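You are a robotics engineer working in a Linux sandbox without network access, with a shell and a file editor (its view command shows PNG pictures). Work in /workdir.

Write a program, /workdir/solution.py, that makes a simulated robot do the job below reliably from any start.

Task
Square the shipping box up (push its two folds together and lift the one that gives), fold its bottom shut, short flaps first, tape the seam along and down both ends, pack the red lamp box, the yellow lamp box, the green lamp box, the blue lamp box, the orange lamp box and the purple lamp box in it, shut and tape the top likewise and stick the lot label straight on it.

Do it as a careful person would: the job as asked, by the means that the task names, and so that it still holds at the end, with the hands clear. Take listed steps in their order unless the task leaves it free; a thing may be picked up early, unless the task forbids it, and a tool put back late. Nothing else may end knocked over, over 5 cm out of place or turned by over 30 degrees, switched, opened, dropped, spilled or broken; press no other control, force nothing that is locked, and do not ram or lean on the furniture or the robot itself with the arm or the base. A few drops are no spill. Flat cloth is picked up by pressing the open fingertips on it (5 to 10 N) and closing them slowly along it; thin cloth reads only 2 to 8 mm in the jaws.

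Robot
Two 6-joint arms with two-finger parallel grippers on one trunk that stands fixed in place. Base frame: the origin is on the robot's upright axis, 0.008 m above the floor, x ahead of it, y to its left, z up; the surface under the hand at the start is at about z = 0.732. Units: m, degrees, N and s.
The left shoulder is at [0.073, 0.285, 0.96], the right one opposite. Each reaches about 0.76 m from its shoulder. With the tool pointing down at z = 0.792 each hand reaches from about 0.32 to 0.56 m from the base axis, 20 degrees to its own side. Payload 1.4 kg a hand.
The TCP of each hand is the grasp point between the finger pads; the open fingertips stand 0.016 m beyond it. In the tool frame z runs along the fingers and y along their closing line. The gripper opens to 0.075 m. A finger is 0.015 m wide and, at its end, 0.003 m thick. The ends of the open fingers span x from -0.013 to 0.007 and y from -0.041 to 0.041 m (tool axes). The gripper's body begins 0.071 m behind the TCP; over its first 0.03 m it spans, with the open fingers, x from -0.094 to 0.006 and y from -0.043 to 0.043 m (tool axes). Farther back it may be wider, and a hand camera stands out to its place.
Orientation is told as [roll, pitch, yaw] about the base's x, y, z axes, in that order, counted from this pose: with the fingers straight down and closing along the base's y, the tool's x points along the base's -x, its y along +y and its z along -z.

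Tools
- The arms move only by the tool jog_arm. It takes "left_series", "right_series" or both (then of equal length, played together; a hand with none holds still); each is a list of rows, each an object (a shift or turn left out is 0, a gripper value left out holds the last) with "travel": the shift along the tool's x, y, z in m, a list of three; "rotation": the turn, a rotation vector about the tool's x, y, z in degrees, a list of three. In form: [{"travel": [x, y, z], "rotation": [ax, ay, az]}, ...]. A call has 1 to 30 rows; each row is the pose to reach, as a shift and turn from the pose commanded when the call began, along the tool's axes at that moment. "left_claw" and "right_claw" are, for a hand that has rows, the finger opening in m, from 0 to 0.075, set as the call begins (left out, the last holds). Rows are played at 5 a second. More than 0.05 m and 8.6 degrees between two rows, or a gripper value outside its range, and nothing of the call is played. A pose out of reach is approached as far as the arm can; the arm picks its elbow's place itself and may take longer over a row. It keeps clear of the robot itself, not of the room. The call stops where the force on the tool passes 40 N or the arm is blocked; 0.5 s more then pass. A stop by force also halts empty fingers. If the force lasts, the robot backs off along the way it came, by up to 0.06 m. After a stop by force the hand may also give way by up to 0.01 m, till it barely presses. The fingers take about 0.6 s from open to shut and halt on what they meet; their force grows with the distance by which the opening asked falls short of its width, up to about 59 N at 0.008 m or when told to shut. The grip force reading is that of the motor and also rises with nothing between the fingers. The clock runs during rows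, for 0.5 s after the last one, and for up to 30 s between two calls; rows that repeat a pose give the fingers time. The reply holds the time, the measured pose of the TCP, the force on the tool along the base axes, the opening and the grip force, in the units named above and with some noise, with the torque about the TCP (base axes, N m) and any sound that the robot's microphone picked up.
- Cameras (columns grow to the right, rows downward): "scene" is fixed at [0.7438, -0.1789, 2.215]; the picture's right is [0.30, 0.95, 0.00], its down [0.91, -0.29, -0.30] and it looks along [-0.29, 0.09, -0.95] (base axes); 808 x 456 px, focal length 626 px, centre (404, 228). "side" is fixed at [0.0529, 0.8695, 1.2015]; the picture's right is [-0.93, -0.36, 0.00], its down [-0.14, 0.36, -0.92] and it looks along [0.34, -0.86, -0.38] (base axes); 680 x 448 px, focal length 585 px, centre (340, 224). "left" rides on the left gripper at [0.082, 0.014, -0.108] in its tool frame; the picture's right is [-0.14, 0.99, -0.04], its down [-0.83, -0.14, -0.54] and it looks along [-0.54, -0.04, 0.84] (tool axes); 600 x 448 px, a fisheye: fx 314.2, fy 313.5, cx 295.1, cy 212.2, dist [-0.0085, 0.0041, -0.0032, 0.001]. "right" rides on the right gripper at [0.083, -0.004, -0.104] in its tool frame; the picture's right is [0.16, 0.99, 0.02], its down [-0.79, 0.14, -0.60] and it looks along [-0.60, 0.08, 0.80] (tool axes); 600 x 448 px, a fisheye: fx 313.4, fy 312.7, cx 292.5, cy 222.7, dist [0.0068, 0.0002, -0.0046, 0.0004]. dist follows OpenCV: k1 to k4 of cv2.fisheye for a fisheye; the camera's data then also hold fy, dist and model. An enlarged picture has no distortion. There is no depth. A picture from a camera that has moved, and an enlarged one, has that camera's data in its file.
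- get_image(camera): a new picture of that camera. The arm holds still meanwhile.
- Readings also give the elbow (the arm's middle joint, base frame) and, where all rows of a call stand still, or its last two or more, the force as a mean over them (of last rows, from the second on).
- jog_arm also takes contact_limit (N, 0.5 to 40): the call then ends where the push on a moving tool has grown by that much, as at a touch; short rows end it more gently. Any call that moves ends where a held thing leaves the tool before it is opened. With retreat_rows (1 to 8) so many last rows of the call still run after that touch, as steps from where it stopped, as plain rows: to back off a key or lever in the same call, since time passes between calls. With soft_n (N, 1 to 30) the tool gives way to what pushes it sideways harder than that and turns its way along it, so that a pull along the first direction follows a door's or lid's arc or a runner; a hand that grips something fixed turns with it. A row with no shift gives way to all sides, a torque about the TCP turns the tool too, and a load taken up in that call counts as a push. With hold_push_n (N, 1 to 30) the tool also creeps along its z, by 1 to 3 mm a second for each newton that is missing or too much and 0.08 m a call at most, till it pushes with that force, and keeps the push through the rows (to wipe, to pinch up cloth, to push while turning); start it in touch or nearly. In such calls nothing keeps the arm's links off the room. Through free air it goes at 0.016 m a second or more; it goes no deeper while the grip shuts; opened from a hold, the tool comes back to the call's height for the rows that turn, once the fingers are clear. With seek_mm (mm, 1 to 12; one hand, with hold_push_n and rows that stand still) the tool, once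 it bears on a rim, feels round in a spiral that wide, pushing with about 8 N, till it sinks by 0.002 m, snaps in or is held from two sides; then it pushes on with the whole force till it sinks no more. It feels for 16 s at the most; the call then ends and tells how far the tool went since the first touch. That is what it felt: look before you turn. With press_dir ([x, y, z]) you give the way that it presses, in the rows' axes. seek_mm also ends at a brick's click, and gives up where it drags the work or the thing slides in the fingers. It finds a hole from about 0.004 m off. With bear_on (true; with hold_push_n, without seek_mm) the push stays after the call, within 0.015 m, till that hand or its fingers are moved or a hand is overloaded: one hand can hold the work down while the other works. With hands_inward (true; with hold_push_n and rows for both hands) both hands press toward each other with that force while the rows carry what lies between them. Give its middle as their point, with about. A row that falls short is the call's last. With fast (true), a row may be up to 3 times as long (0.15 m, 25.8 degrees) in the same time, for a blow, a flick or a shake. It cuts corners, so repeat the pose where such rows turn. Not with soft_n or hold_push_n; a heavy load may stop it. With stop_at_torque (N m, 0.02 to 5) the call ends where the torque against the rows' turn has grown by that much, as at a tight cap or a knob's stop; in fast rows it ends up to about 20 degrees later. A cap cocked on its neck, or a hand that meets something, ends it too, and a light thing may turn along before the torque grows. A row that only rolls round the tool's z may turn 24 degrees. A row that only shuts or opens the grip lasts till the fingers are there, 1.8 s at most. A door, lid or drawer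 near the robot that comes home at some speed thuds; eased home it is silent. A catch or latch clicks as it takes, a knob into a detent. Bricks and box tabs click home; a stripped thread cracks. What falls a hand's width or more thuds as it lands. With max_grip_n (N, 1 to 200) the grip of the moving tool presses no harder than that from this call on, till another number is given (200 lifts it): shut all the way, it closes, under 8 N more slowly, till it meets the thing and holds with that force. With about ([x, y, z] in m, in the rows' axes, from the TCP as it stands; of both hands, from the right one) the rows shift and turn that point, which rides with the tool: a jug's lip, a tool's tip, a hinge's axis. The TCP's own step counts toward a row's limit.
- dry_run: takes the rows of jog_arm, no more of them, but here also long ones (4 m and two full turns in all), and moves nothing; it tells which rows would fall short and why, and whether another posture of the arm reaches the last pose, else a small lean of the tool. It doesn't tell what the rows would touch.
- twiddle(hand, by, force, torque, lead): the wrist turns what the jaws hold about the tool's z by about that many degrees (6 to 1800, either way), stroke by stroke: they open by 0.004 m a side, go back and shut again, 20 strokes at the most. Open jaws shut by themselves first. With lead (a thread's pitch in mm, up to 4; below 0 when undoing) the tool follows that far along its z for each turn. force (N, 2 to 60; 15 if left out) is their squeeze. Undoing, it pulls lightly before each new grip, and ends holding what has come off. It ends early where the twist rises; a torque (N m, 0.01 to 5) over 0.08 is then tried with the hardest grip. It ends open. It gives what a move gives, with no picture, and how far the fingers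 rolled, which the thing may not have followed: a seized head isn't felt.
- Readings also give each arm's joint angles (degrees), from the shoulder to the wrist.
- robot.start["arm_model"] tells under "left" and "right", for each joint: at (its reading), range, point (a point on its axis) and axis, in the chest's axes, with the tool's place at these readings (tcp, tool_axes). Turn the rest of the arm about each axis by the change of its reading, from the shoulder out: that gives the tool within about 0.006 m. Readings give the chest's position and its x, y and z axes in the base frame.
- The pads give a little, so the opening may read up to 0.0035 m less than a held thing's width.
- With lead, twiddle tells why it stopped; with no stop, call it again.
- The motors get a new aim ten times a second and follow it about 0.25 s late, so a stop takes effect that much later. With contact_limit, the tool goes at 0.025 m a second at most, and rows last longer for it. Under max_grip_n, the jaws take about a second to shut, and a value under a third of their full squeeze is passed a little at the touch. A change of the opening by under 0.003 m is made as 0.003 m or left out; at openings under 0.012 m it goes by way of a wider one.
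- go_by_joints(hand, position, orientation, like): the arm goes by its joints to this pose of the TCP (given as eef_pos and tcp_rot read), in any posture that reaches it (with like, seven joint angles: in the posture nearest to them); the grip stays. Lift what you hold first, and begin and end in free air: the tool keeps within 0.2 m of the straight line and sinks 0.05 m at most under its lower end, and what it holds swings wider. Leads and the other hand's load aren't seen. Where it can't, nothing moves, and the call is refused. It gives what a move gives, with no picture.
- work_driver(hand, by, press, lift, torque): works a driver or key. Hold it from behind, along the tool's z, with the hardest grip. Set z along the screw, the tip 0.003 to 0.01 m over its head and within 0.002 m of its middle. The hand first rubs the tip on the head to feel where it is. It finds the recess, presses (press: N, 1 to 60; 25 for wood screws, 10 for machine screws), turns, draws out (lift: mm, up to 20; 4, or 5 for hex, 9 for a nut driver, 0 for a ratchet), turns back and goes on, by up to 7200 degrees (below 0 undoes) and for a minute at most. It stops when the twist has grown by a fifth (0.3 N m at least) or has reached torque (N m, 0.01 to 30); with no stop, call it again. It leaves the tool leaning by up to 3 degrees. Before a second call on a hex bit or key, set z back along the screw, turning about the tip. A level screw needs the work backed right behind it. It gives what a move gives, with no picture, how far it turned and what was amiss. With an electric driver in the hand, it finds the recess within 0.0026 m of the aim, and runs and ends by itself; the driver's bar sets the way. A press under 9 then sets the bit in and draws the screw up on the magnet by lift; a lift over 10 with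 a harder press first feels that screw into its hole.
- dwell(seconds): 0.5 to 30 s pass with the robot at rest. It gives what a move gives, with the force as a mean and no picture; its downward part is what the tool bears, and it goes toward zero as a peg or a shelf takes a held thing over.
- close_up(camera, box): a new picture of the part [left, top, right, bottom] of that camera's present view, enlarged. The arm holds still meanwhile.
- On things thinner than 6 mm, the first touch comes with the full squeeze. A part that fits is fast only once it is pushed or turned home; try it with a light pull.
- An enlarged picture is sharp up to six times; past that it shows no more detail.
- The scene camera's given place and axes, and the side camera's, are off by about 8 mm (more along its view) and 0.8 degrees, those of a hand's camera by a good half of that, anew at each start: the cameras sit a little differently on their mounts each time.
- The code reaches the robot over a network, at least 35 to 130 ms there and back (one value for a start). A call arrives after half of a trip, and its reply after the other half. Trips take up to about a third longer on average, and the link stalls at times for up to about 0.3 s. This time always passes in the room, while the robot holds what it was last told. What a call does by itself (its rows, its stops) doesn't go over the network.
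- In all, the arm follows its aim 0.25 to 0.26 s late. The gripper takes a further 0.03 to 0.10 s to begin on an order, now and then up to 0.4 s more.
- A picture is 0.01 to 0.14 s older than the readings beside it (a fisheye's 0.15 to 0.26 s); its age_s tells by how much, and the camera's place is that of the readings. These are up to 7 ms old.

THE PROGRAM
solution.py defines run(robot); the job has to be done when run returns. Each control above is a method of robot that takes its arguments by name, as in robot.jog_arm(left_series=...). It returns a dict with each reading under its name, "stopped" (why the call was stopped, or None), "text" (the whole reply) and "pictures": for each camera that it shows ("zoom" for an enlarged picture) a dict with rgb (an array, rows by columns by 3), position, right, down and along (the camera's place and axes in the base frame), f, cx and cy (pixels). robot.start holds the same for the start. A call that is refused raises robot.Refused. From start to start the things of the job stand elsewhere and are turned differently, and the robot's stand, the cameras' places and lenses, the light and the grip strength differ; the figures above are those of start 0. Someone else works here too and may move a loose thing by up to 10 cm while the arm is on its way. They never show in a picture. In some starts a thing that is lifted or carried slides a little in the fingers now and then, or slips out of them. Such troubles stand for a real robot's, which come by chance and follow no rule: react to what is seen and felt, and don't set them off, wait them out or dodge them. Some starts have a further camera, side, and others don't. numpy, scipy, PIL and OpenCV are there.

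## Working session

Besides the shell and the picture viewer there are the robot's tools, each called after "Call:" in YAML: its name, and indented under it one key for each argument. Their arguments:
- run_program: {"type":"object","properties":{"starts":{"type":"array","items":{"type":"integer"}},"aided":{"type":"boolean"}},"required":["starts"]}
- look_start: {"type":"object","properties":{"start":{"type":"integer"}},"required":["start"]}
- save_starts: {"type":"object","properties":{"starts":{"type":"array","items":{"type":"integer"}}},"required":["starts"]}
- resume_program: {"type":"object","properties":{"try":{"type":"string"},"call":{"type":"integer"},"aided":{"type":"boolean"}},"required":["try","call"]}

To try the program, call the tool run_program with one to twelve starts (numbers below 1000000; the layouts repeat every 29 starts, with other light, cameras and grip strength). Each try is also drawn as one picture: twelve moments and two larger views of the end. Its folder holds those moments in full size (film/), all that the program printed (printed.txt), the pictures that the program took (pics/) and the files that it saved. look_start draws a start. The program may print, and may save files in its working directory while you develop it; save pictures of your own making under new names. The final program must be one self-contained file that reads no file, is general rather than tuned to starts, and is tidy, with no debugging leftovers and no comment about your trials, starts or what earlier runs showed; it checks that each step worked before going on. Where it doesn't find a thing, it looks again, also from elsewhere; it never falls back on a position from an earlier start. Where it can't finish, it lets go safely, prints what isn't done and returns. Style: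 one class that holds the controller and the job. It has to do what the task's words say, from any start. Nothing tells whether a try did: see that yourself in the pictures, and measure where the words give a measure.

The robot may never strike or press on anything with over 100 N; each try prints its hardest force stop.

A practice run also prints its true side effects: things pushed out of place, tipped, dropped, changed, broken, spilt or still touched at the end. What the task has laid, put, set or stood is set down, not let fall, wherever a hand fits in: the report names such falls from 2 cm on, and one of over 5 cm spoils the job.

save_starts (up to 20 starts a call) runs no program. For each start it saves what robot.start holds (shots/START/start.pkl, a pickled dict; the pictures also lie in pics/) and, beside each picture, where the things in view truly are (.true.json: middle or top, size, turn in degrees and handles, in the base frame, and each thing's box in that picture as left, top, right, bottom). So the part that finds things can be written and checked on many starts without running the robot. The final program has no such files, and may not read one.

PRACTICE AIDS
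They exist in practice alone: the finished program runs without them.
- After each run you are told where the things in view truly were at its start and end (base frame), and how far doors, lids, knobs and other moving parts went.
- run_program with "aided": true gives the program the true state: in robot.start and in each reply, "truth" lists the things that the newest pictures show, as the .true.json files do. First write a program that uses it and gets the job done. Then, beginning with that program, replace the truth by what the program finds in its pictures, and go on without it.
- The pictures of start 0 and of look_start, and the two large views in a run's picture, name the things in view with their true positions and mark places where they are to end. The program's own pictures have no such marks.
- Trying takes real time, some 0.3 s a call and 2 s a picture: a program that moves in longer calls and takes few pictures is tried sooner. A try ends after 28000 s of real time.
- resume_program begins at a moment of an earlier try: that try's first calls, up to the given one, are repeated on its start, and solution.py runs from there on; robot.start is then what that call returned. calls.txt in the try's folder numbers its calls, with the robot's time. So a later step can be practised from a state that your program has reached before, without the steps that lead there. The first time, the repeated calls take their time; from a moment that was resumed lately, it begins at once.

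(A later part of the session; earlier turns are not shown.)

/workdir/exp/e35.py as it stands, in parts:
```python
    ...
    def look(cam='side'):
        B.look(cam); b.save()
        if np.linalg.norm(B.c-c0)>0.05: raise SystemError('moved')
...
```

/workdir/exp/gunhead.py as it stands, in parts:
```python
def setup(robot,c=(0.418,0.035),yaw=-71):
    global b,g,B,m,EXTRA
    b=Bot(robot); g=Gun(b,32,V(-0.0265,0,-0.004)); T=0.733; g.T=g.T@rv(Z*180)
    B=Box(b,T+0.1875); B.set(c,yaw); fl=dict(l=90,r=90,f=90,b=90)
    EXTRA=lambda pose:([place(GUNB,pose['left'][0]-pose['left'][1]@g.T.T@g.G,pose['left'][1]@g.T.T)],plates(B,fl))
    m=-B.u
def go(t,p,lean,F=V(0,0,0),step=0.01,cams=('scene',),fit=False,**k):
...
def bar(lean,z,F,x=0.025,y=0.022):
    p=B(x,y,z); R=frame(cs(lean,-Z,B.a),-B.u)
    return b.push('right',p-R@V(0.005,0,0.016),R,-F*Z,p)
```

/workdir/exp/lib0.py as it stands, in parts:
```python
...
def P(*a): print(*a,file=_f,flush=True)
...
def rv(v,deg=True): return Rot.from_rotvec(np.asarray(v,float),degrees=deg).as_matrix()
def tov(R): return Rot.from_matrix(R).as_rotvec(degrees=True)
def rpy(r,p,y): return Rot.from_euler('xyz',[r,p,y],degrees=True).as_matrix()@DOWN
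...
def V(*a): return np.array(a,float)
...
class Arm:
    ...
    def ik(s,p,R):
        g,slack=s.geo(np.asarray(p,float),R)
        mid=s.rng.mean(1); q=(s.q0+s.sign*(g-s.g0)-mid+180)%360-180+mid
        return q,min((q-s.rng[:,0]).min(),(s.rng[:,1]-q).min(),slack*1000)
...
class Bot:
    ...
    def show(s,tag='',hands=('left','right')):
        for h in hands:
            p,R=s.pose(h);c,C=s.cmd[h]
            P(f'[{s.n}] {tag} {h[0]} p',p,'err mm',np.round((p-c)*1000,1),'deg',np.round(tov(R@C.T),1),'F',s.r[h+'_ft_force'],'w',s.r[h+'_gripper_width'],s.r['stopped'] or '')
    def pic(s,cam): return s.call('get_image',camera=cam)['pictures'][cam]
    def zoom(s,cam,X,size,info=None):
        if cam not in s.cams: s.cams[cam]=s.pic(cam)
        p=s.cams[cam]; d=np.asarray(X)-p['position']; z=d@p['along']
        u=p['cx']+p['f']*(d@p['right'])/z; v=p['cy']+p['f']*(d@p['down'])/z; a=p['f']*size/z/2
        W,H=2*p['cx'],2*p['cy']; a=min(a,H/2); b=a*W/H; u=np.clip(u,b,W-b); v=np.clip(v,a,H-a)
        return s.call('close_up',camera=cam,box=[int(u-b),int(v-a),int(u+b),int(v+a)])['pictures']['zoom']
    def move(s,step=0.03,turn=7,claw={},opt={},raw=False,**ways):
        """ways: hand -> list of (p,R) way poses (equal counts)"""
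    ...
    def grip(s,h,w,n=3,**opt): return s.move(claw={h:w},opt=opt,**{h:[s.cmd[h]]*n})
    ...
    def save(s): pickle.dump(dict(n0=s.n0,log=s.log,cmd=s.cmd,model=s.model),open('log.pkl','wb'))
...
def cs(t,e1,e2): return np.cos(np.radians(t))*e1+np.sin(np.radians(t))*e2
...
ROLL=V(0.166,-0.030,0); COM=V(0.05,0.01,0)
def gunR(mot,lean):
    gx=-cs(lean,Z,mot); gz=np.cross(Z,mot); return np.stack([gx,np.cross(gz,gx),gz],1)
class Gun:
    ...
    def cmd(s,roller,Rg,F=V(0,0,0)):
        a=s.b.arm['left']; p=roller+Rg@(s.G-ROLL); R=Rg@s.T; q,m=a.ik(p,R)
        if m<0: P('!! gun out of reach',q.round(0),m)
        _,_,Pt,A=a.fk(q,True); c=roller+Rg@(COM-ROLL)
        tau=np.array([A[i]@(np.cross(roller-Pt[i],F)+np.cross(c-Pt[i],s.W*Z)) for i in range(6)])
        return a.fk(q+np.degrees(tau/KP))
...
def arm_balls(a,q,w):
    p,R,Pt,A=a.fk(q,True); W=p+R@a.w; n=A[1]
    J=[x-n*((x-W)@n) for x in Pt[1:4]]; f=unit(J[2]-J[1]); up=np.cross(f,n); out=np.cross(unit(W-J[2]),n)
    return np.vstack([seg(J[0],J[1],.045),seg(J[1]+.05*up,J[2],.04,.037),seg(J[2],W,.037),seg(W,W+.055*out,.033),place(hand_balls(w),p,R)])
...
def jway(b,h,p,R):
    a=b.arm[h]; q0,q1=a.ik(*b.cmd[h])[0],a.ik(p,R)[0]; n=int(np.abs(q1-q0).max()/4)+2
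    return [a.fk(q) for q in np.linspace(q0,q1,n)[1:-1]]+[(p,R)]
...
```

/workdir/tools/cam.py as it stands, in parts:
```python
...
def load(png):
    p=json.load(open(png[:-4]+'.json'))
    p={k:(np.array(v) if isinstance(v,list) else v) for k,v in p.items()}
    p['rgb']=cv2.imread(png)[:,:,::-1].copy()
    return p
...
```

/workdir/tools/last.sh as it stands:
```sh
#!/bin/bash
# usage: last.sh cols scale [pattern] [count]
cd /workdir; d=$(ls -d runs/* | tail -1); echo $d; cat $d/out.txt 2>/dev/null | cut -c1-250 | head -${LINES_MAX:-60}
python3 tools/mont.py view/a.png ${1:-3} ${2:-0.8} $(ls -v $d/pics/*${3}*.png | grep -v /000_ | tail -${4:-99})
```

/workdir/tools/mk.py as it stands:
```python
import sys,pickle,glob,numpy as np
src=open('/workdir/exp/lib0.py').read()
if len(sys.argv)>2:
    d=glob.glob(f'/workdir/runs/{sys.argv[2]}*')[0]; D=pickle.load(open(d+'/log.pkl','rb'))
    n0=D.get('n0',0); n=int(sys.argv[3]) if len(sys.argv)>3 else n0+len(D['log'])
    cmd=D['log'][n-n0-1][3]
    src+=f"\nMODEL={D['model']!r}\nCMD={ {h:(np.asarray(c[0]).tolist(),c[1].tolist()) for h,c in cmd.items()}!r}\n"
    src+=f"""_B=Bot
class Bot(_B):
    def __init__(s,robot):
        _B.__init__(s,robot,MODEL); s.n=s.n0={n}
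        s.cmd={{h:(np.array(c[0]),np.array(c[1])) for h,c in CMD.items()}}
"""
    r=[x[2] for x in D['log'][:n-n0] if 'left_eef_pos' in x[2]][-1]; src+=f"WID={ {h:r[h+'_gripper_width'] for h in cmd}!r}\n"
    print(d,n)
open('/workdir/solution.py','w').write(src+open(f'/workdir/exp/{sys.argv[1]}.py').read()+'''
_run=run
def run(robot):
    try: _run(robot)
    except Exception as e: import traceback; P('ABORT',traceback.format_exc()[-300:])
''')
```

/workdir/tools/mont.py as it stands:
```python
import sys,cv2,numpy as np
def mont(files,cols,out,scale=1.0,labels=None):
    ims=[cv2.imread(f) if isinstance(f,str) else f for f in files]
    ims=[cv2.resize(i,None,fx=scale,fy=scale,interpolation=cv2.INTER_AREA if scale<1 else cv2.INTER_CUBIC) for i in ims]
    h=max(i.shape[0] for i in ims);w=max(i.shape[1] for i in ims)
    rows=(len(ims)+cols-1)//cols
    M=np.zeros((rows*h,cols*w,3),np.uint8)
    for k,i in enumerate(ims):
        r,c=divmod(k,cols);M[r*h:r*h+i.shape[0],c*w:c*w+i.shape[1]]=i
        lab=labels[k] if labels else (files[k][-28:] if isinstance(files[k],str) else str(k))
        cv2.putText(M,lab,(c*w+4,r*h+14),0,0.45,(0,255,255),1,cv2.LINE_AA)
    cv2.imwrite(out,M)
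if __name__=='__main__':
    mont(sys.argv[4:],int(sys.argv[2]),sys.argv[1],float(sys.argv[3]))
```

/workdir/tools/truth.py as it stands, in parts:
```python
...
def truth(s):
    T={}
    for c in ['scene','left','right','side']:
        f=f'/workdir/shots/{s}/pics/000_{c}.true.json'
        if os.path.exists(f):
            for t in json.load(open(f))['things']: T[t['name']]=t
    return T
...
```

```bash
cd /workdir; cat exp/gunhead.py - > exp/e36.py <<'E'
def run(robot):
    setup(robot); T0=g.T
    b.move(right=[bar(80,0.002,14,-0.05),bar(80,0.002,17,-0.02)],step=0.012); B.look()
    gx=cs(5,X,Y); H=V(0.3548,0.319,0.762)+0.036*gx-0.006*Z; g1=Gun(b,20,g.G); R=rv(Z*3)@g1.T
    b.move(left=jway(b,'left',H+0.2*Z,R)+[(H+0.08*Z,R)],claw={'left':0.05}); b.move(left=(H,R),step=0.015); b.grip('left',0)
    def at(G,yaw,w=4): g1.W=w; Rg=rv(Z*yaw); return g1.cmd(G+Rg@(ROLL-g1.G),Rg)
    H2=V(0.55,0.28,H[2])
    b.move(left=[at(H+0.04*Z,3),at(H2+0.04*Z,54),at(H2+0.005*Z,54),at(H2,54,0)],step=0.015); b.grip('left',0.05); b.move(left=at(H2+0.06*Z,54,0))
    b.move(left=jway(b,'left',V(0.4,0.36,1.0),rpy(0,-20,0))); b.zoom('scene',H2,0.5); t=b.truth.get('blue tape gun',dict(yaw=54,handles=[H2])); P(t)
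    gx=cs(t['yaw'],X,Y); H=V(*t['handles'][0])+0.036*gx-0.006*Z; R=rv(Z*(t['yaw']-1))@g.T
    if robot.__class__.__name__=='Fake': H=H2; R=rv(Z*54)@g.T
    b.move(left=jway(b,'left',V(0.45,0.36,0.96),R)+[(H+0.08*Z,R)],claw={'left':0.05}); b.move(left=(H,R),step=0.015); b.grip('left',0); b.show('grip',['left'])
    b.move(left=[(H+0.06*Z,R),(V(0.45,0.36,0.96),R)])
    b.move(left=jway(b,'left',*g.cmd(B(-0.15,0.10,0.08),gunR(m,40))))
    b.move(left=[g.cmd(B(0.0,0.10,0.06),gunR(m,35)),g.cmd(B(0.15,0.08,0.04),gunR(m,35))])
    go('above',B(0.16,0,0.0),25,step=0.02,cams=('scene','side'),fit=True); P(g.G,tov(g.T@T0.T)); b.pic('left'); b.save()
E
python3 tools/mk.py e36 055 93 && KP=1e6 python3 tools/dry.py 3 2>&1 | head -40
```

```text
/workdir/runs/055_start3 93
1 arms 156 lamps 123 margin 8 40 box 165 -39 [ -8. -13.  89.  80.  87.  -7.] [ 55.  24. 127. -48. 126.   7.]
2 arms 167 lamps 192 margin 12 40 box 97 8 [ -4.  13. 124.  23.  90.  -1.] [ 55.  24. 127. -48. 126.   7.]
3 arms 205 lamps 192 margin 45 40 box 97 8 [ -4.  26. 130.   4.  90.  -1.] [ 55.  24. 127. -48. 126.   7.]
4 arms 205 lamps 192 margin 45 40 box 103 8 [ -4.  26. 130.   4.  90.  -1.] [ 55.  24. 127. -48. 126.   7.]
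5 arms 111 lamps 192 margin 42 40 box 3 8 [  4.  56.  73.  40. 107.  56.] [ 55.  24. 127. -48. 126.   7.]
6 arms 131 lamps 192 margin 48 40 box 7 8 [  4.  56.  73.  40. 107.  56.] [ 55.  24. 127. -48. 126.   7.]
7 arms 104 lamps 192 margin 38 40 box 7 8 [  4.  51.  68.  50. 107.  56.] [ 55.  24. 127. -48. 126.   7.]
8 arms 107 lamps 192 margin 27 40 box 7 8 [-10.   7.  92.  61.  86. -10.] [ 55.  24. 127. -48. 126.   7.]
10 arms 137 lamps 192 margin 1 40 box 64 8 [  10.   15.  108.   43.  120. -117.] [ 55.  24. 127. -48. 126.   7.]
11 arms 80 lamps 192 margin 1 40 box 3 8 [  16.   43.   91.   34.  120. -113.] [ 55.  24. 127. -48. 126.   7.]
12 arms 77 lamps 192 margin 5 40 box -19 8 [  16.   54.   93.   22.  120. -113.] [ 55.  24. 127. -48. 126.   7.]
13 arms 78 lamps 192 margin 5 40 box -19 8 [  16.   54.   93.   22.  120. -113.] [ 55.  24. 127. -48. 126.   7.]
14 arms 77 lamps 192 margin 1 40 box -14 8 [   9.   11.  109.   46.  120. -117.] [ 55.  24. 127. -48. 126.   7.]
15 arms 152 lamps 192 margin 5 40 box 99 8 [ -6. -12. 104.  34.  88.   3.] [ 55.  24. 127. -48. 126.   7.]
16 arms 131 lamps 192 margin 55 40 box 70 8 [-10. -19. 103.  30.  78.  39.] [ 55.  24. 127. -48. 126.   7.]
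17 arms 62 lamps 192 margin 53 40 box 31 8 [ 40.  21.  66.  34. 125.  59.] [ 55.  24. 127. -48. 126.   7.]
18 arms 63 lamps 143 margin 31 40 box 33 8 [ 53.  30.  54.  51. 137.  65.] [ 55.  24. 127. -48. 126.   7.]
```

```bash
cd /workdir && sed -i -e 's/H2=V(0.55,0.28,/H2=V(0.40,0.40,/' -e 's/,54/,-52/g' -e 's/yaw=54/yaw=-52/' -e 's/Z\*54/Z*-52/' -e 's/V(0.45,0.36,0.96)/V(0.40,0.40,0.98)/g' -e 's/V(0.4,0.36,1.0),rpy(0,-20,0)/V(0.33,0.42,1.0),rpy(0,-10,30)/' exp/e36.py && python3 tools/mk.py e36 055 93 && KP=1e6 python3 tools/dry.py 3 2>&1 | cut -c1-85 | head -40
```

```text
/workdir/runs/055_start3 93
1 arms 156 lamps 123 margin 8 40 box 165 -39 [ -8. -13.  89.  80.  87.  -7.] [ 55.  2
2 arms 167 lamps 192 margin 12 40 box 97 8 [ -4.  13. 124.  23.  90.  -1.] [ 55.  24.
3 arms 205 lamps 192 margin 45 40 box 97 8 [ -4.  26. 130.   4.  90.  -1.] [ 55.  24.
4 arms 205 lamps 192 margin 45 40 box 103 8 [ -4.  26. 130.   4.  90.  -1.] [ 55.  24
5 arms 205 lamps 192 margin 46 40 box 97 8 [-19.  33. 116.  24.  71. -70.] [ 55.  24.
6 arms 260 lamps 192 margin 48 40 box 159 8 [-19.  33. 116.  24.  71. -70.] [ 55.  24
7 arms 248 lamps 192 margin 48 40 box 159 8 [-19.  25. 113.  36.  71. -70.] [ 55.  24
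8 arms 236 lamps 192 margin 17 40 box 161 8 [-24.   6.  93.  71.  91.   6.] [ 55.  24
10 arms 112 lamps 192 margin 17 40 box 35 8 [-37.  27. 118.  34.  58.  91.] [ 55.  24
11 arms 176 lamps 192 margin 27 40 box 60 8 [-37.  41. 120.  18.  58.  91.] [ 55.  24
12 arms 212 lamps 192 margin 27 40 box 60 8 [-37.  41. 120.  18.  58.  91.] [ 55.  24
13 arms 157 lamps 192 margin 23 40 box 60 8 [-37.  13. 101.  65.  58.  91.] [ 55.  24
14 arms 93 lamps 192 margin 24 40 box 29 8 [-10. -19. 103.  30.  78.  39.] [ 55.  24.
15 arms 62 lamps 192 margin 53 40 box 31 8 [ 40.  21.  66.  34. 125.  59.] [ 55.  24.
16 arms 63 lamps 143 margin 31 40 box 33 8 [ 53.  30.  54.  51. 137.  65.] [ 55.  24.
```

Call:
resume_program:
  try: "055_start3"
  call: 93
  aided: true

```text
start 3: the program ran to its end; ended at 214 s after 22 calls; force stops 0; side effects: small carton back bottom is still touched; sc gun is still touched; small carton front bottom is still touched; picture: runs/056_start3/film.png
truly, at the start (base frame, m): shipping box middle [0.472, 0.069, 0.735], turned -88.0 degrees; red lamp box middle [0.316, -0.224, 0.777], turned 42.0 degrees; shipping box inside top [0.423, 0.068, 0.811], turned -88.0 degrees; yellow lamp box middle [0.383, -0.257, 0.777], turned -160.0 degrees; green lamp box middle [0.384, -0.418, 0.777], turned -133.0 degrees; blue lamp box middle [0.371, -0.509, 0.777], turned 38.0 degrees; orange lamp box middle [0.493, -0.281, 0.777], turned 177.0 degrees; purple lamp box middle [0.378, -0.332, 0.777], turned -2.0 degrees; lot label middle [0.499, 0.501, 0.808], turned -67.0 degrees; shipping box front bottom flap middle [0.379, 0.066, 0.735], turned to 0.0 degrees (shut 90.0, open 0.0); shipping box back bottom flap middle [0.383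, -0.083, 0.744], turned to 0.0 degrees (shut 90.0, open 0.0); shipping box left bottom flap middle [0.382, 0.102, 0.741], turned to 0.0 degrees (shut 90.0, open 0.0); shipping box back wall middle [0.477, -0.081, 0.744], turned to 178.0 degrees (shut 90.0, open 0.0); shipping box left wall middle [0.471, 0.104, 0.741], turned to 2.0 degrees (shut 90.0, open 0.0); shipping box back top flap middle [0.57, -0.078, 0.744], turned to 0.0 degrees (shut 90.0, open 0.0); shipping box left top flap middle [0.561, 0.107, 0.741], turned to 0.0 degrees (shut 90.0, open 0.0)
truly, at the end (base frame, m): shipping box middle [0.341, 0.039, 0.864], turned -70.0 degrees; red lamp box middle [0.316, -0.224, 0.777], turned 42.0 degrees; shipping box inside top [0.413, 0.065, 0.914], turned -70.0 degrees; yellow lamp box middle [0.383, -0.257, 0.777], turned -160.0 degrees; green lamp box middle [0.384, -0.418, 0.777], turned -133.0 degrees; blue lamp box middle [0.371, -0.509, 0.777], turned 38.0 degrees; orange lamp box middle [0.493, -0.281, 0.777], turned 177.0 degrees; purple lamp box middle [0.378, -0.332, 0.777], turned -2.0 degrees; lot label middle [0.499, 0.501, 0.808], turned -67.0 degrees; shipping box back bottom flap middle [0.452, 0.073, 0.92], turned to 90.3 degrees (shut 90.0, open 0.0); shipping box right bottom flap middle [0.441, -0.006, 0.916], turned to 90.0 degrees (shut 90.0, open 0.0); shipping box front bottom flap middle [0.377, 0.052, 0.922], turned to 86.9 degrees (shut 90.0, open 0.0); blue tape gun middle [0.475, -0.057, 1.098], turned -67.0 degrees; shipping box back wall middle [0.488, 0.086, 0.864], turned to 92.3 degrees (shut 90.0, open 0.0); shipping box left bottom flap middle [0.388, 0.131, 0.916], turned to 90.0 degrees (shut 90.0, open 0.0); shipping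 box right wall middle [0.453, -0.043, 0.864], turned to 87.7 degrees (shut 90.0, open 0.0)
truly, parts that move: shipping box front bottom flap turns from 90 (shut) to 0 (open) degrees: 0 at the start, -9.2 to 90.3 on the way, 86.9 at the end; shipping box back bottom flap turns from 90 (shut) to 0 (open) degrees: 0 at the start, -2 to 90.3 on the way, 90.3 at the end; shipping box left bottom flap turns from 90 (shut) to 0 (open) degrees: 0 at the start, 0 to 91.9 on the way, 90 at the end; shipping box back wall turns from 90 (shut) to 0 (open) degrees: 178 at the start, 89.8 to 178 on the way, 92.3 at the end; shipping box left wall turns from 90 (shut) to 0 (open) degrees: 2 at the start, 2 to 90.2 on the way, 87.6 at the end; shipping box back top flap turns from 90 (shut) to 0 (open) degrees: 0 at the start, 0 to 0 on the way, 0 at the end; shipping box left top flap turns from 90 (shut) to 0 (open) degrees: 0 at the start, 0 to 0.2 on the way, 0.2 at the end; shipping box right bottom flap turns from 90 (shut) to 0 (open) degrees: -0 at the start, -0 to 116.3 on the way, 90 at the end
```

```bash
cd /workdir && tools/last.sh 3 0.6 zoom 4 | cut -c1-170; d=$(ls -d runs/* | tail -1); python3 tools/mont.py view/a.png 3 0.6 $(ls $d/pics/*zoom.png | tail -4) $(ls $d/pics/*left.png | tail -1)
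```

```text
runs/056_start3
  [96] [0.341, 0.039, 0.864] -70.0 90 th [92.4, 87.6] bb=90.3 fb=86.9 lb=90.0 rb=90.0
    box [0.414  0.065  0.9205] -70.0  tips [-0.2853 -0.0069  0.1642] [0.0217 0.018  0.0083] F [ 1.3  0.3 -0.4] [ 2.1 -0.4 15.8]
{'yaw': -52, 'handles': [array([0.4  , 0.4  , 0.756])]}
[108] grip l p [0.4435 0.3769 0.779 ] err mm [21.3  5.3 29. ] deg [-2.2 -6.5 -0.5] F [-1.7, 0.5, 9.6] w 0.0224 
114 above roller [ 0.1537 -0.0055 -0.0049] true [0.1628 0.0186 0.0356] [ 1.  -4.5  2.3] F [-7.  -0.8 -8.1] []
  [114] [0.341, 0.039, 0.864] -70.0 90 th [92.3, 87.7] bb=90.3 fb=86.9 lb=90.0 rb=90.0
[ 0.0077 -0.0103  0.0117] [ 2.2152 -3.1068 -5.2594]
```

View /workdir/view/a.png

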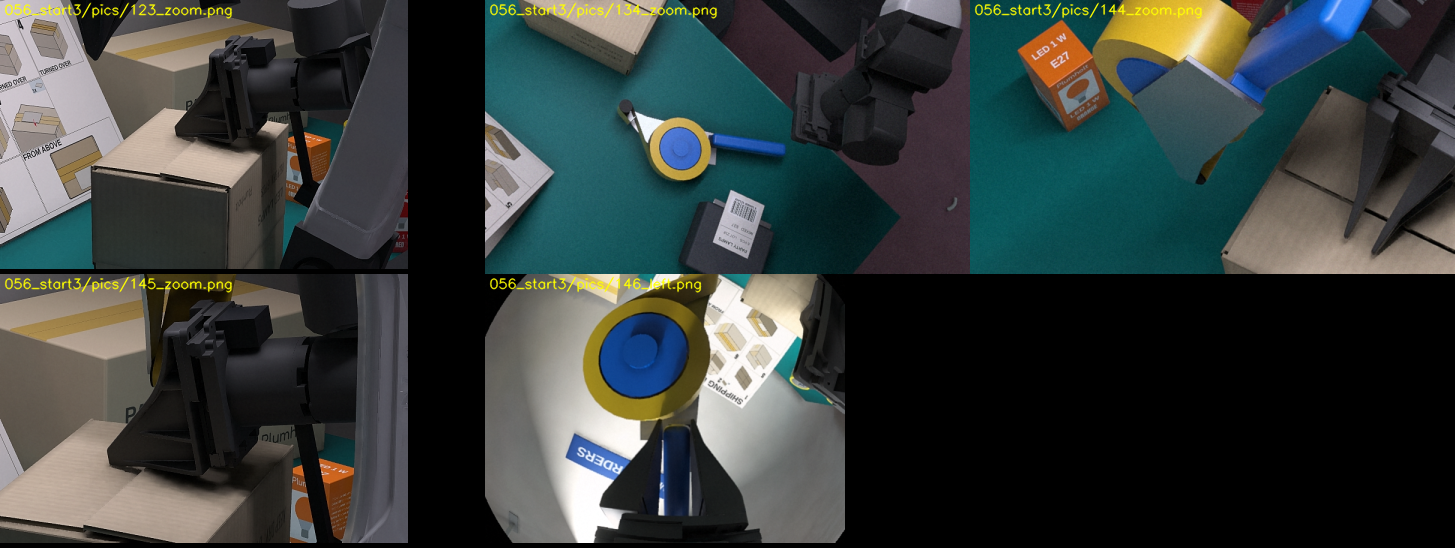

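```bash
cd /workdir; sed -i -e "s/V(-0.0265,0,-0.004)); T=0.733; g.T=g.T@rv(Z\*180)/V(0.0077,-0.0103,0.0117)); T=0.733; g.T=rv(V(2.2,-3.1,-5.3))@g.T@rv(Z*180)/" -e "s/c=(0.418,0.035),yaw=-71/c=(0.413,0.065),yaw=-70/" exp/gunhead.py && cat exp/gunhead.py - > exp/e37.py <<'E'
def run(robot):
    setup(robot)
    b.move(right=bar(80,0.002,17,0.02),claw={'right':0.005})
    go('down',B(0.155,0,-0.055),14,cams=(),fit=True)
    go('touch',B(0.132,0,-0.055),14,3.5*m)
    go('up',B(0.132,0,-0.02),14,3.5*m,cams=())
    go('up',B(0.131,0,0.005),14,3.5*m)
    go('up',B(0.118,0,0.024),12,2*m)
    go('over',B(0.095,0,0.021),8,-2*Z+m)
    go('over',B(0.09,0,0.017),6,-11*Z)
    b.move(right=[bar(80,0.002,0,0.02),bar(80,0.025,0,0.0),bar(80,0.03,0,-0.04,-0.1)],step=0.015)
    go('alone',B(0.085,0,0.017),12,-11*Z,cams=('scene','side'))
    go('roll',B(0.06,0,0.017),22,-11*Z)
    go('roll',B(0.02,0,0.017),28,-11*Z,cams=('scene','side'))
E
python3 tools/mk.py e37 056 114 && KP=1e6 python3 tools/dry.py 3 2>&1 | cut -c1-120| head -60
```

```text
/workdir/runs/056_start3 114
1 arms 68 lamps 129 margin 41 39 box 105 -35 [ 50.  21.  65.  41. 137.  64.] [ 53.  23. 128. -49. 123.   7.]
2 arms 33 lamps 141 margin 31 39 box 28 9 [ 54.  39.  53.  57. 139.  62.] [ 53.  23. 128. -49. 123.   7.]
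3 arms 16 lamps 146 margin 33 39 box 6 9 [ 53.  32.  65.  51. 139.  61.] [ 53.  23. 128. -49. 123.   7.]
5 arms 16 lamps 161 margin 27 39 box 5 9 [ 53.  34.  53.  61. 139.  61.] [ 53.  23. 128. -49. 123.   7.]
6 arms 23 lamps 178 margin 16 39 box 5 9 [ 53.  37.  42.  69. 139.  61.] [ 53.  23. 128. -49. 123.   7.]
8 arms 28 lamps 182 margin 3 39 box 6 9 [ 53.  43.  26.  81. 139.  60.] [ 53.  23. 128. -49. 123.   7.]
10 arms 28 lamps 182 margin 2 39 box 6 9 [ 53.  44.  23.  85. 140.  59.] [ 53.  23. 128. -49. 123.   7.]
12 arms 24 lamps 182 margin 2 39 box 1 9 [ 53.  45.  24.  85. 141.  59.] [ 53.  23. 128. -49. 123.   7.]
14 arms 21 lamps 182 margin 2 34 box 1 9 [ 53.  45.  24.  85. 141.  59.] [ 75.   9. 136. -39. 144.  14.]
15 arms 54 lamps 218 margin 11 34 box 1 82 [ 52.  27.  55.  66. 138.  58.] [ 75.   9. 136. -39. 144.  14.]
18 arms 14 lamps 220 margin 26 34 box 2 82 [ 48.   6.  87.  45. 133.  57.] [ 75.   9. 136. -39. 144.  14.]
20 arms -3 lamps 220 margin 45 34 box 2 82 [ 43. -10. 106.  35. 128.  55.] [ 75.   9. 136. -39. 144.  14.]
```

```bash
cd /workdir && sed -i -e 's/bar(80,0.025,0,0.0),bar(80,0.03,0,-0.04,-0.1)\]/bar(80,0.018,0,0.01),bar(85,0.015,0,0.01,-0.1),bar(85,-0.06,0,0.02,-0.1)]/' -e 's/,8,-2\*Z+m/,11,-2*Z+m/' -e 's/,6,-11\*Z/,9,-11*Z/' -e 's/-0.055),14/-0.05),14/' exp/e37.py; python3 tools/mk.py e37 056 114 && KP=1e6 python3 tools/dry.py 3 2>&1 | cut -c1-45| paste - - | head -60
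```

```text
/workdir/runs/056_start3 114
1 arms 68 lamps 129 margin 41 39 box 105 -35 	2 arms 33 lamps 143 margin 28 39 box 28 9 [ 5
3 arms 16 lamps 149 margin 32 39 box 6 9 [ 53	5 arms 17 lamps 164 margin 27 39 box 5 9 [ 53
6 arms 23 lamps 178 margin 16 39 box 5 9 [ 53	8 arms 28 lamps 182 margin 3 39 box 6 9 [ 53.
10 arms 23 lamps 182 margin 8 39 box 6 9 [ 52	12 arms 22 lamps 182 margin 12 39 box 2 9 [ 5
14 arms 20 lamps 157 margin 12 1 box 2 9 [ 53	15 arms 105 lamps 157 margin 17 1 box 2 51 [ 
18 arms 97 lamps 157 margin 26 1 box 2 51 [ 4	20 arms 91 lamps 157 margin 45 1 box 2 51 [ 4
```

Call:
resume_program:
  try: "056_start3"
  call: 114
  aided: true

```text
start 3: the program ran to its end; ended at 230 s after 24 calls; force stops 0; side effects: small carton back bottom is still touched; sc gun is still touched; picture: runs/057_start3/film.png
truly, at the start (base frame, m): shipping box middle [0.472, 0.069, 0.735], turned -88.0 degrees; red lamp box middle [0.316, -0.224, 0.777], turned 42.0 degrees; shipping box inside top [0.423, 0.068, 0.811], turned -88.0 degrees; yellow lamp box middle [0.383, -0.257, 0.777], turned -160.0 degrees; green lamp box middle [0.384, -0.418, 0.777], turned -133.0 degrees; blue lamp box middle [0.371, -0.509, 0.777], turned 38.0 degrees; orange lamp box middle [0.493, -0.281, 0.777], turned 177.0 degrees; purple lamp box middle [0.378, -0.332, 0.777], turned -2.0 degrees; lot label middle [0.499, 0.501, 0.808], turned -67.0 degrees; shipping box front bottom flap middle [0.379, 0.066, 0.735], turned to 0.0 degrees (shut 90.0, open 0.0); shipping box back bottom flap middle [0.383, -0.083, 0.744], turned to 0.0 degrees (shut 90.0, open 0.0); shipping box left bottom flap middle [0.382, 0.102, 0.741], turned to 0.0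 degrees (shut 90.0, open 0.0); shipping box back wall middle [0.477, -0.081, 0.744], turned to 178.0 degrees (shut 90.0, open 0.0); shipping box left wall middle [0.471, 0.104, 0.741], turned to 2.0 degrees (shut 90.0, open 0.0); shipping box back top flap middle [0.57, -0.078, 0.744], turned to 0.0 degrees (shut 90.0, open 0.0); shipping box left top flap middle [0.561, 0.107, 0.741], turned to 0.0 degrees (shut 90.0, open 0.0)
truly, at the end (base frame, m): shipping box middle [0.339, 0.038, 0.864], turned -70.0 degrees; red lamp box middle [0.316, -0.224, 0.777], turned 42.0 degrees; shipping box inside top [0.411, 0.064, 0.914], turned -70.0 degrees; yellow lamp box middle [0.383, -0.257, 0.777], turned -160.0 degrees; green lamp box middle [0.384, -0.418, 0.777], turned -133.0 degrees; blue lamp box middle [0.371, -0.509, 0.777], turned 38.0 degrees; orange lamp box middle [0.493, -0.281, 0.777], turned 177.0 degrees; purple lamp box middle [0.378, -0.332, 0.777], turned -2.0 degrees; lot label middle [0.499, 0.501, 0.808], turned -67.0 degrees; shipping box back bottom flap middle [0.45, 0.072, 0.92], turned to 90.3 degrees (shut 90.0, open 0.0); shipping box right bottom flap middle [0.439, -0.007, 0.916], turned to 90.0 degrees (shut 90.0, open 0.0); shipping box front bottom flap middle [0.375, 0.051, 0.92], turned to 90.3 degrees (shut 90.0, open 0.0); blue tape gun middle [0.452, -0.038, 1.08], turned -70.0 degrees; shipping box back wall middle [0.486, 0.085, 0.864], turned to 92.4 degrees (shut 90.0, open 0.0); shipping box left bottom flap middle [0.386, 0.13, 0.916], turned to 90.0 degrees (shut 90.0, open 0.0); shipping box right wall middle [0.451, -0.043, 0.864], turned to 87.6 degrees (shut 90.0, open 0.0)
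truly, parts that move: shipping box front bottom flap turns from 90 (shut) to 0 (open) degrees: 0 at the start, 0 to 90.3 on the way, 90.3 at the end; shipping box back bottom flap turns from 90 (shut) to 0 (open) degrees: 0 at the start, 0 to 90.3 on the way, 90.3 at the end; shipping box left bottom flap turns from 90 (shut) to 0 (open) degrees: 0 at the start, 0 to 90 on the way, 90 at the end; shipping box back wall turns from 90 (shut) to 0 (open) degrees: 178 at the start, 92.3 to 178 on the way, 92.4 at the end; shipping box left wall turns from 90 (shut) to 0 (open) degrees: 2 at the start, 2 to 87.7 on the way, 87.6 at the end; shipping box back top flap turns from 90 (shut) to 0 (open) degrees: 0 at the start, 0 to 6.3 on the way, 5.4 at the end; shipping box left top flap turns from 90 (shut) to 0 (open) degrees: 0 at the start, 0 to 0 on the way, 0 at the end; shipping box right bottom flap turns from 90 (shut) to 0 (open) degrees: 90 at the start, 90 to 90 on the way, 90 at the end
```

```bash
cd /workdir && tools/last.sh 4 0.5 zoom 10 | cut -c1-170
```

```text
runs/057_start3
116 down roller [ 0.1498 -0.0016 -0.051 ] true [ 0.1484  0.0095 -0.054 ] [3.  0.1 1.1] F [-3.9  0.1 -5.8] []
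119 touch roller [ 0.1323  0.016  -0.0571] true [ 0.1369  0.0144 -0.058 ] [ 2.1 -0.7  1. ] F [16.5  4.6 -3.5] []
  [119] [0.342, 0.039, 0.864] -70.0 90 th [92.3, 87.7] bb=90.3 fb=86.8 lb=90.0 rb=90.0
120 up roller [ 0.131   0.0157 -0.0187] true [ 0.1356  0.0143 -0.0184] [ 1.2 -1.5  2.8] F [ 1.2  1.2 -6.7] []
122 up roller [0.1248 0.0077 0.0103] true [0.1295 0.0041 0.0099] [ 0.2 -0.7  1. ] F [ 5.1  0.7 -0.4] ['heard: rip']
  [122] [0.342, 0.039, 0.864] -70.0 90 th [92.3, 87.7] bb=90.3 fb=86.8 lb=90.0 rb=90.0
!! gun out of reach [ 52.  48.  14.  88. 135.  59.] -7.089850403661058
!! out of reach left 1 2 [ 52.  46.  15.  88. 139.  58.] -0.1
124 up roller [0.0942 0.0024 0.0246] true [0.0993 0.0024 0.0222] [0.8 1.8 0.6] F [-3.5 -0.9 -3.9] []
  [124] [0.342, 0.039, 0.864] -70.0 90 th [92.4, 87.6] bb=90.3 fb=86.8 lb=90.0 rb=90.0
126 over roller [0.0841 0.0044 0.0223] true [0.0863 0.0024 0.0223] [ 1.1  1.6 -0.4] F [3.1 0.6 0.9] []
  [126] [0.342, 0.039, 0.864] -70.0 90 th [92.4, 87.6] bb=90.3 fb=86.8 lb=90.0 rb=90.0
128 over roller [ 0.0793 -0.0011  0.0178] true [0.0828 0.0036 0.0181] [ 0.8  1.2 -2.7] F [-3.7 -0.9  5.3] ['heard: rip']
  [128] [0.342, 0.039, 0.864] -70.0 90 th [92.4, 87.6] bb=90.3 fb=90.3 lb=90.0 rb=90.0
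!!!! SHORT ['right hand out of reach, approached as far as the arm can: row 9 (row 9: the arm would meet the other arm; short by 0.009 m and 2.0 degrees)']
!!!! SHORT ['left hand out of reach, approached as far as the arm can: row 1 (row 1: the arm would meet the other arm; short by 0.009 m and 1.0 degrees)']
133 alone roller [ 0.0791 -0.0009  0.0181] true [0.0839 0.0008 0.0179] [ 0.1  3.7 -0.4] F [-1.9 -0.4  6.9] []
  [133] [0.339, 0.038, 0.864] -70.0 90 th [92.4, 87.6] bb=90.3 fb=90.3 lb=90.0 rb=90.0
!!!! SHORT ['left hand out of reach, approached as far as the arm can: row 1 (row 1: the arm would meet the other arm; short by 0.01 m and 1.0 degrees)']
135 roll roller [0.0791 0.0023 0.0181] true [0.084  0.004  0.0179] [ 0.1 13.7 -0.4] F [-2.4 -0.2  5.1] []
  [135] [0.339, 0.038, 0.864] -70.0 90 th [92.4, 87.6] bb=90.3 fb=90.3 lb=90.0 rb=90.0
!!!! SHORT ['left hand out of reach, approached as far as the arm can: row 1 (row 1: the arm would meet the other arm; short by 0.009 m and 1.0 degrees)']
138 roll roller [0.0791 0.0023 0.0181] true [0.084  0.004  0.0179] [ 0.1 19.7 -0.3] F [-1.9 -1.4  6.2] []
  [138] [0.339, 0.038, 0.864] -70.0 90 th [92.4, 87.6] bb=90.3 fb=90.3 lb=90.0 rb=90.0
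```

View /workdir/view/a.png

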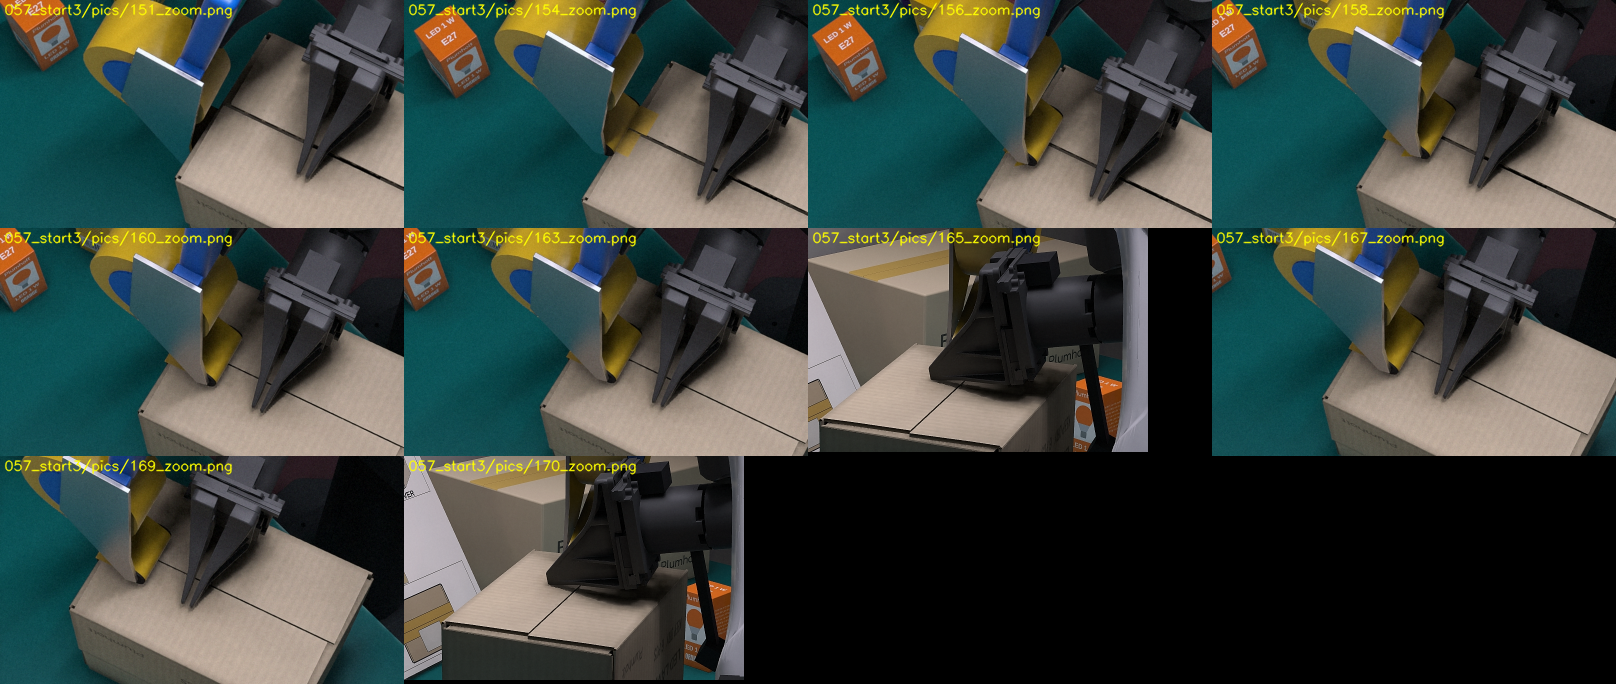

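```bash
cd /workdir; python3 - <<'E'
import pickle,sys,re
sys.path.insert(0,'/workdir/exp')
from lib0 import *
import glob
for f in sorted(glob.glob('/workdir/runs/*/log.pkl')):
  d=pickle.load(open(f,'rb'))
  if not isinstance(d,dict) or not d.get('model'): continue
  A={h:Arm(d['model'][h]) for h in('left','right')}; prev=None
  for x in d['log']:
    if len(x)<4: break
    n,k,r,c=x
    if 'would meet' in r['text'] and prev:
        row=int(re.search(r'\(row (\d+): the arm would meet',r['text']).group(1)); print(f[14:24],re.search(r'would meet[^)]*',r['text']).group(0))
        for rr in(row-1,row):
            bs=[]
            for h in A:
                p,R=prev[h]
                if h+'_series' in k and rr>0: s=k[h+'_series'][rr-1]; p,R=p+R@V(*s['travel']),R@rv(s['rotation'])
                bs.append(arm_balls(A[h],A[h].ik(p,R)[0],r[h+'_gripper_width']))
            A1,A2=bs; D=np.linalg.norm(A1[:,None,:3]-A2[None,:,:3],axis=2)-A1[:,3,None]-A2[None,:,3]; i,j=np.unravel_index(D.argmin(),D.shape)
            big=(A1[:,3]>0.025)[:,None]&(A2[:,3]>0.025)[None]
            print('  ',rr,round(D.min()*1000),A1[i].round(3),A2[j].round(3),'links only',round(1000*D[big].min()))
        break
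    prev=c
E
```

```text
054_start3 would meet the other arm; short by 0.01 m and 2.0 degrees
   9 19 [ 0.334 -0.036  1.082  0.01 ] [ 0.293 -0.019  1.038  0.033] links only 53
   10 14 [ 0.334 -0.036  1.082  0.01 ] [ 0.294 -0.018  1.045  0.033] links only 48
057_start3 would meet the other arm; short by 0.009 m and 2.0 degrees
   8 20 [ 0.283 -0.06   1.082  0.02 ] [ 0.221 -0.084  1.043  0.037] links only 103
   9 17 [ 0.283 -0.06   1.082  0.02 ] [ 0.223 -0.083  1.045  0.037] links only 97
```

```bash
cd /workdir; sed -i -e "s/V(0.0077,-0.0103,0.0117)); T=0.733; g.T=rv(V(2.2,-3.1,-5.3))/V(0.0077,-0.0103,0.0117)); T=0.733; g.T=rv(V(2.2,-4.8,-5.8))/" exp/gunhead.py; cat exp/gunhead.py - > exp/e38.py <<'E'
def run(robot):
    setup(robot)
    go('ease',B(0.085,0,0.018),9,-6*Z,cams=())
    b.move(right=[bar(80,0.002,0,0.02),bar(85,0.012,0,0.0),bar(90,0.012,0,-0.04),bar(90,0.012,0,-0.04,-0.095),bar(85,-0.05,0,0.0,-0.095)],step=0.015)
    go('alone',B(0.08,0,0.018),14,-6*Z,cams=('scene','side'))
    go('roll',B(0.06,0,0.018),22,-8*Z)
    go('roll',B(0.02,0,0.018),28,-8*Z,cams=('scene','side'))
    go('roll',B(-0.04,0,0.018),28,-8*Z)
    go('roll',B(-0.09,0,0.018),28,-8*Z,cams=('scene','side'))
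E
python3 tools/mk.py e38 057 128 && python3 tools/dry.py 3 2>&1 | cut -c1-120| head -60
```

```text
/workdir/runs/057_start3 128
1 arms 18 lamps 115 margin 4 43 box -19 -22 [ 52.  37.  38.  79. 137.  59.] [ 53.  29. 132. -28. 121.   7.]
2 arms 18 lamps 118 margin 9 7 box -7 -38 [ 52.  37.  38.  79. 137.  59.] [ 70.  30. 149. -81. 140.   6.]
3 arms 93 lamps 178 margin 15 7 box -9 46 [ 51.  24.  60.  65. 135.  58.] [ 70.  30. 149. -81. 140.   6.]
6 arms 57 lamps 178 margin 26 7 box -24 46 [ 47.   8.  86.  51. 130.  56.] [ 70.  30. 149. -81. 140.   6.]
8 arms 47 lamps 178 margin 38 7 box -31 46 [ 42.  -8. 105.  42. 125.  53.] [ 70.  30. 149. -81. 140.   6.]
11 arms 50 lamps 178 margin 46 7 box -31 46 [ 35. -20. 114.  42. 120.  47.] [ 70.  30. 149. -81. 140.   6.]
13 arms 85 lamps 178 margin 45 7 box -31 46 [ 26. -29. 120.  43. 114.  41.] [ 70.  30. 149. -81. 140.   6.]
```

Call:
resume_program:
  try: "057_start3"
  call: 128
  aided: true

```text
start 3: the program ran to its end; ended at 233 s after 17 calls; force stops 0; side effects: small carton back bottom is still touched; sc gun is still touched; picture: runs/058_start3/film.png
truly, at the start (base frame, m): shipping box middle [0.472, 0.069, 0.735], turned -88.0 degrees; red lamp box middle [0.316, -0.224, 0.777], turned 42.0 degrees; shipping box inside top [0.423, 0.068, 0.811], turned -88.0 degrees; yellow lamp box middle [0.383, -0.257, 0.777], turned -160.0 degrees; green lamp box middle [0.384, -0.418, 0.777], turned -133.0 degrees; blue lamp box middle [0.371, -0.509, 0.777], turned 38.0 degrees; orange lamp box middle [0.493, -0.281, 0.777], turned 177.0 degrees; purple lamp box middle [0.378, -0.332, 0.777], turned -2.0 degrees; lot label middle [0.499, 0.501, 0.808], turned -67.0 degrees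; shipping box front bottom flap middle [0.379, 0.066, 0.735], turned to 0.0 degrees (shut 90.0, open 0.0); shipping box back bottom flap middle [0.383, -0.083, 0.744], turned to 0.0 degrees (shut 90.0, open 0.0); shipping box left bottom flap middle [0.382, 0.102, 0.741], turned to 0.0 degrees (shut 90.0, open 0.0); shipping box back wall middle [0.477, -0.081, 0.744], turned to 178.0 degrees (shut 90.0, open 0.0); shipping box left wall middle [0.471, 0.104, 0.741], turned to 2.0 degrees (shut 90.0, open 0.0); shipping box back top flap middle [0.57, -0.078, 0.744], turned to 0.0 degrees (shut 90.0, open 0.0); shipping box left top flap middle [0.561, 0.107, 0.741], turned to 0.0 degrees (shut 90.0, open 0.0)
truly, at the end (base frame, m): shipping box middle [0.338, 0.038, 0.864], turned -70.0 degrees; red lamp box middle [0.316, -0.224, 0.777], turned 42.0 degrees; shipping box inside top [0.41, 0.064, 0.914], turned -70.0 degrees; yellow lamp box middle [0.383, -0.257, 0.777], turned -160.0 degrees; green lamp box middle [0.384, -0.418, 0.777], turned -133.0 degrees; blue lamp box middle [0.371, -0.509, 0.777], turned 38.0 degrees; orange lamp box middle [0.493, -0.281, 0.777], turned 177.0 degrees; purple lamp box middle [0.378, -0.332, 0.777], turned -2.0 degrees; lot label middle [0.499, 0.501, 0.808], turned -67.0 degrees; shipping box back bottom flap middle [0.448, 0.071, 0.92], turned to 90.3 degrees (shut 90.0, open 0.0); shipping box right bottom flap middle [0.437, -0.008, 0.916], turned to 90.0 degrees (shut 90.0, open 0.0); shipping box front bottom flap middle [0.374, 0.051, 0.92], turned to 90.3 degrees (shut 90.0, open 0.0); blue tape gun middle [0.453, -0.035, 1.081], turned -56.0 degrees; shipping box back wall middle [0.484, 0.085, 0.864], turned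 to 92.4 degrees (shut 90.0, open 0.0); shipping box left bottom flap middle [0.384, 0.13, 0.916], turned to 90.0 degrees (shut 90.0, open 0.0); shipping box right wall middle [0.449, -0.044, 0.864], turned to 87.6 degrees (shut 90.0, open 0.0)
truly, parts that move: shipping box front bottom flap turns from 90 (shut) to 0 (open) degrees: 0 at the start, 0 to 90.3 on the way, 90.3 at the end; shipping box back bottom flap turns from 90 (shut) to 0 (open) degrees: 0 at the start, 0 to 90.3 on the way, 90.3 at the end; shipping box left bottom flap turns from 90 (shut) to 0 (open) degrees: 0 at the start, 0 to 90 on the way, 90 at the end; shipping box back wall turns from 90 (shut) to 0 (open) degrees: 178 at the start, 92.3 to 178 on the way, 92.4 at the end; shipping box left wall turns from 90 (shut) to 0 (open) degrees: 2 at the start, 2 to 2 on the way, 2 at the end; shipping box back top flap turns from 90 (shut) to 0 (open) degrees: 0 at the start, 0 to 0 on the way, 0 at the end; shipping box left top flap turns from 90 (shut) to 0 (open) degrees: 0 at the start, 0 to 0 on the way, 0 at the end; shipping box right bottom flap turns from 90 (shut) to 0 (open) degrees: 90 at the start, 90 to 90 on the way, 90 at the end
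```

```bash
cd /workdir && tools/last.sh 4 0.5 zoom 8 | cut -c1-170
```

```text
runs/058_start3
129 ease roller [0.0847 0.0017 0.0215] true [0.0826 0.008  0.0184] [ 2.2 -0.2  0.8] F [3.3 0.3 7.4] []
!!!! SHORT ['right hand out of reach, approached as far as the arm can: row 10 (row 10: the arm would meet the other arm; short by 0.011 m and 2.0 degrees)']
!!!! SHORT ['left hand out of reach, approached as far as the arm can: row 1 (row 1: the arm would meet the other arm; short by 0.007 m and 1.0 degrees)']
135 alone roller [0.0845 0.0009 0.0213] true [0.0823 0.007  0.0184] [2.1 4.8 0.9] F [0.7 0.6 5.3] []
  [135] [0.338, 0.038, 0.864] -70.0 90 th [92.4, 87.6] bb=90.3 fb=90.3 lb=90.0 rb=90.0
!!!! SHORT ['left hand out of reach, approached as far as the arm can: row 1 (row 1: the arm would meet the other arm; short by 0.01 m and 1.0 degrees)']
137 roll roller [0.0849 0.005  0.0213] true [0.0858 0.0113 0.0183] [ 2.  12.   2.1] F [0.4 0.5 5.2] []
  [137] [0.338, 0.038, 0.864] -70.0 90 th [92.4, 87.6] bb=90.3 fb=90.3 lb=90.0 rb=90.0
!!!! SHORT ['left hand out of reach, approached as far as the arm can: row 1 (row 1: the arm would meet the other arm; short by 0.009 m and 1.0 degrees)']
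140 roll roller [0.0849 0.005  0.0213] true [0.0858 0.0113 0.0183] [ 1.8 18.   2.2] F [2.1 0.5 4.5] []
  [140] [0.338, 0.038, 0.864] -70.0 90 th [92.4, 87.6] bb=90.3 fb=90.3 lb=90.0 rb=90.0
!!!! SHORT ['left hand out of reach, approached as far as the arm can: row 1 (row 1: the arm would meet the other arm; short by 0.01 m and 0.0 degrees)']
142 roll roller [0.0849 0.005  0.0213] true [0.0858 0.0113 0.0183] [ 1.8 18.   2.2] F [1.4 0.6 4.6] []
  [142] [0.338, 0.038, 0.864] -70.0 90 th [92.4, 87.6] bb=90.3 fb=90.3 lb=90.0 rb=90.0
!!!! SHORT ['left hand out of reach, approached as far as the arm can: row 1 (row 1: the arm would meet the other arm; short by 0.01 m and 0.0 degrees)']
145 roll roller [0.0849 0.005  0.0213] true [0.0858 0.0113 0.0183] [ 1.8 18.   2.2] F [-0.  -0.3  3.8] []
  [145] [0.338, 0.038, 0.864] -70.0 90 th [92.4, 87.6] bb=90.3 fb=90.3 lb=90.0 rb=90.0
```

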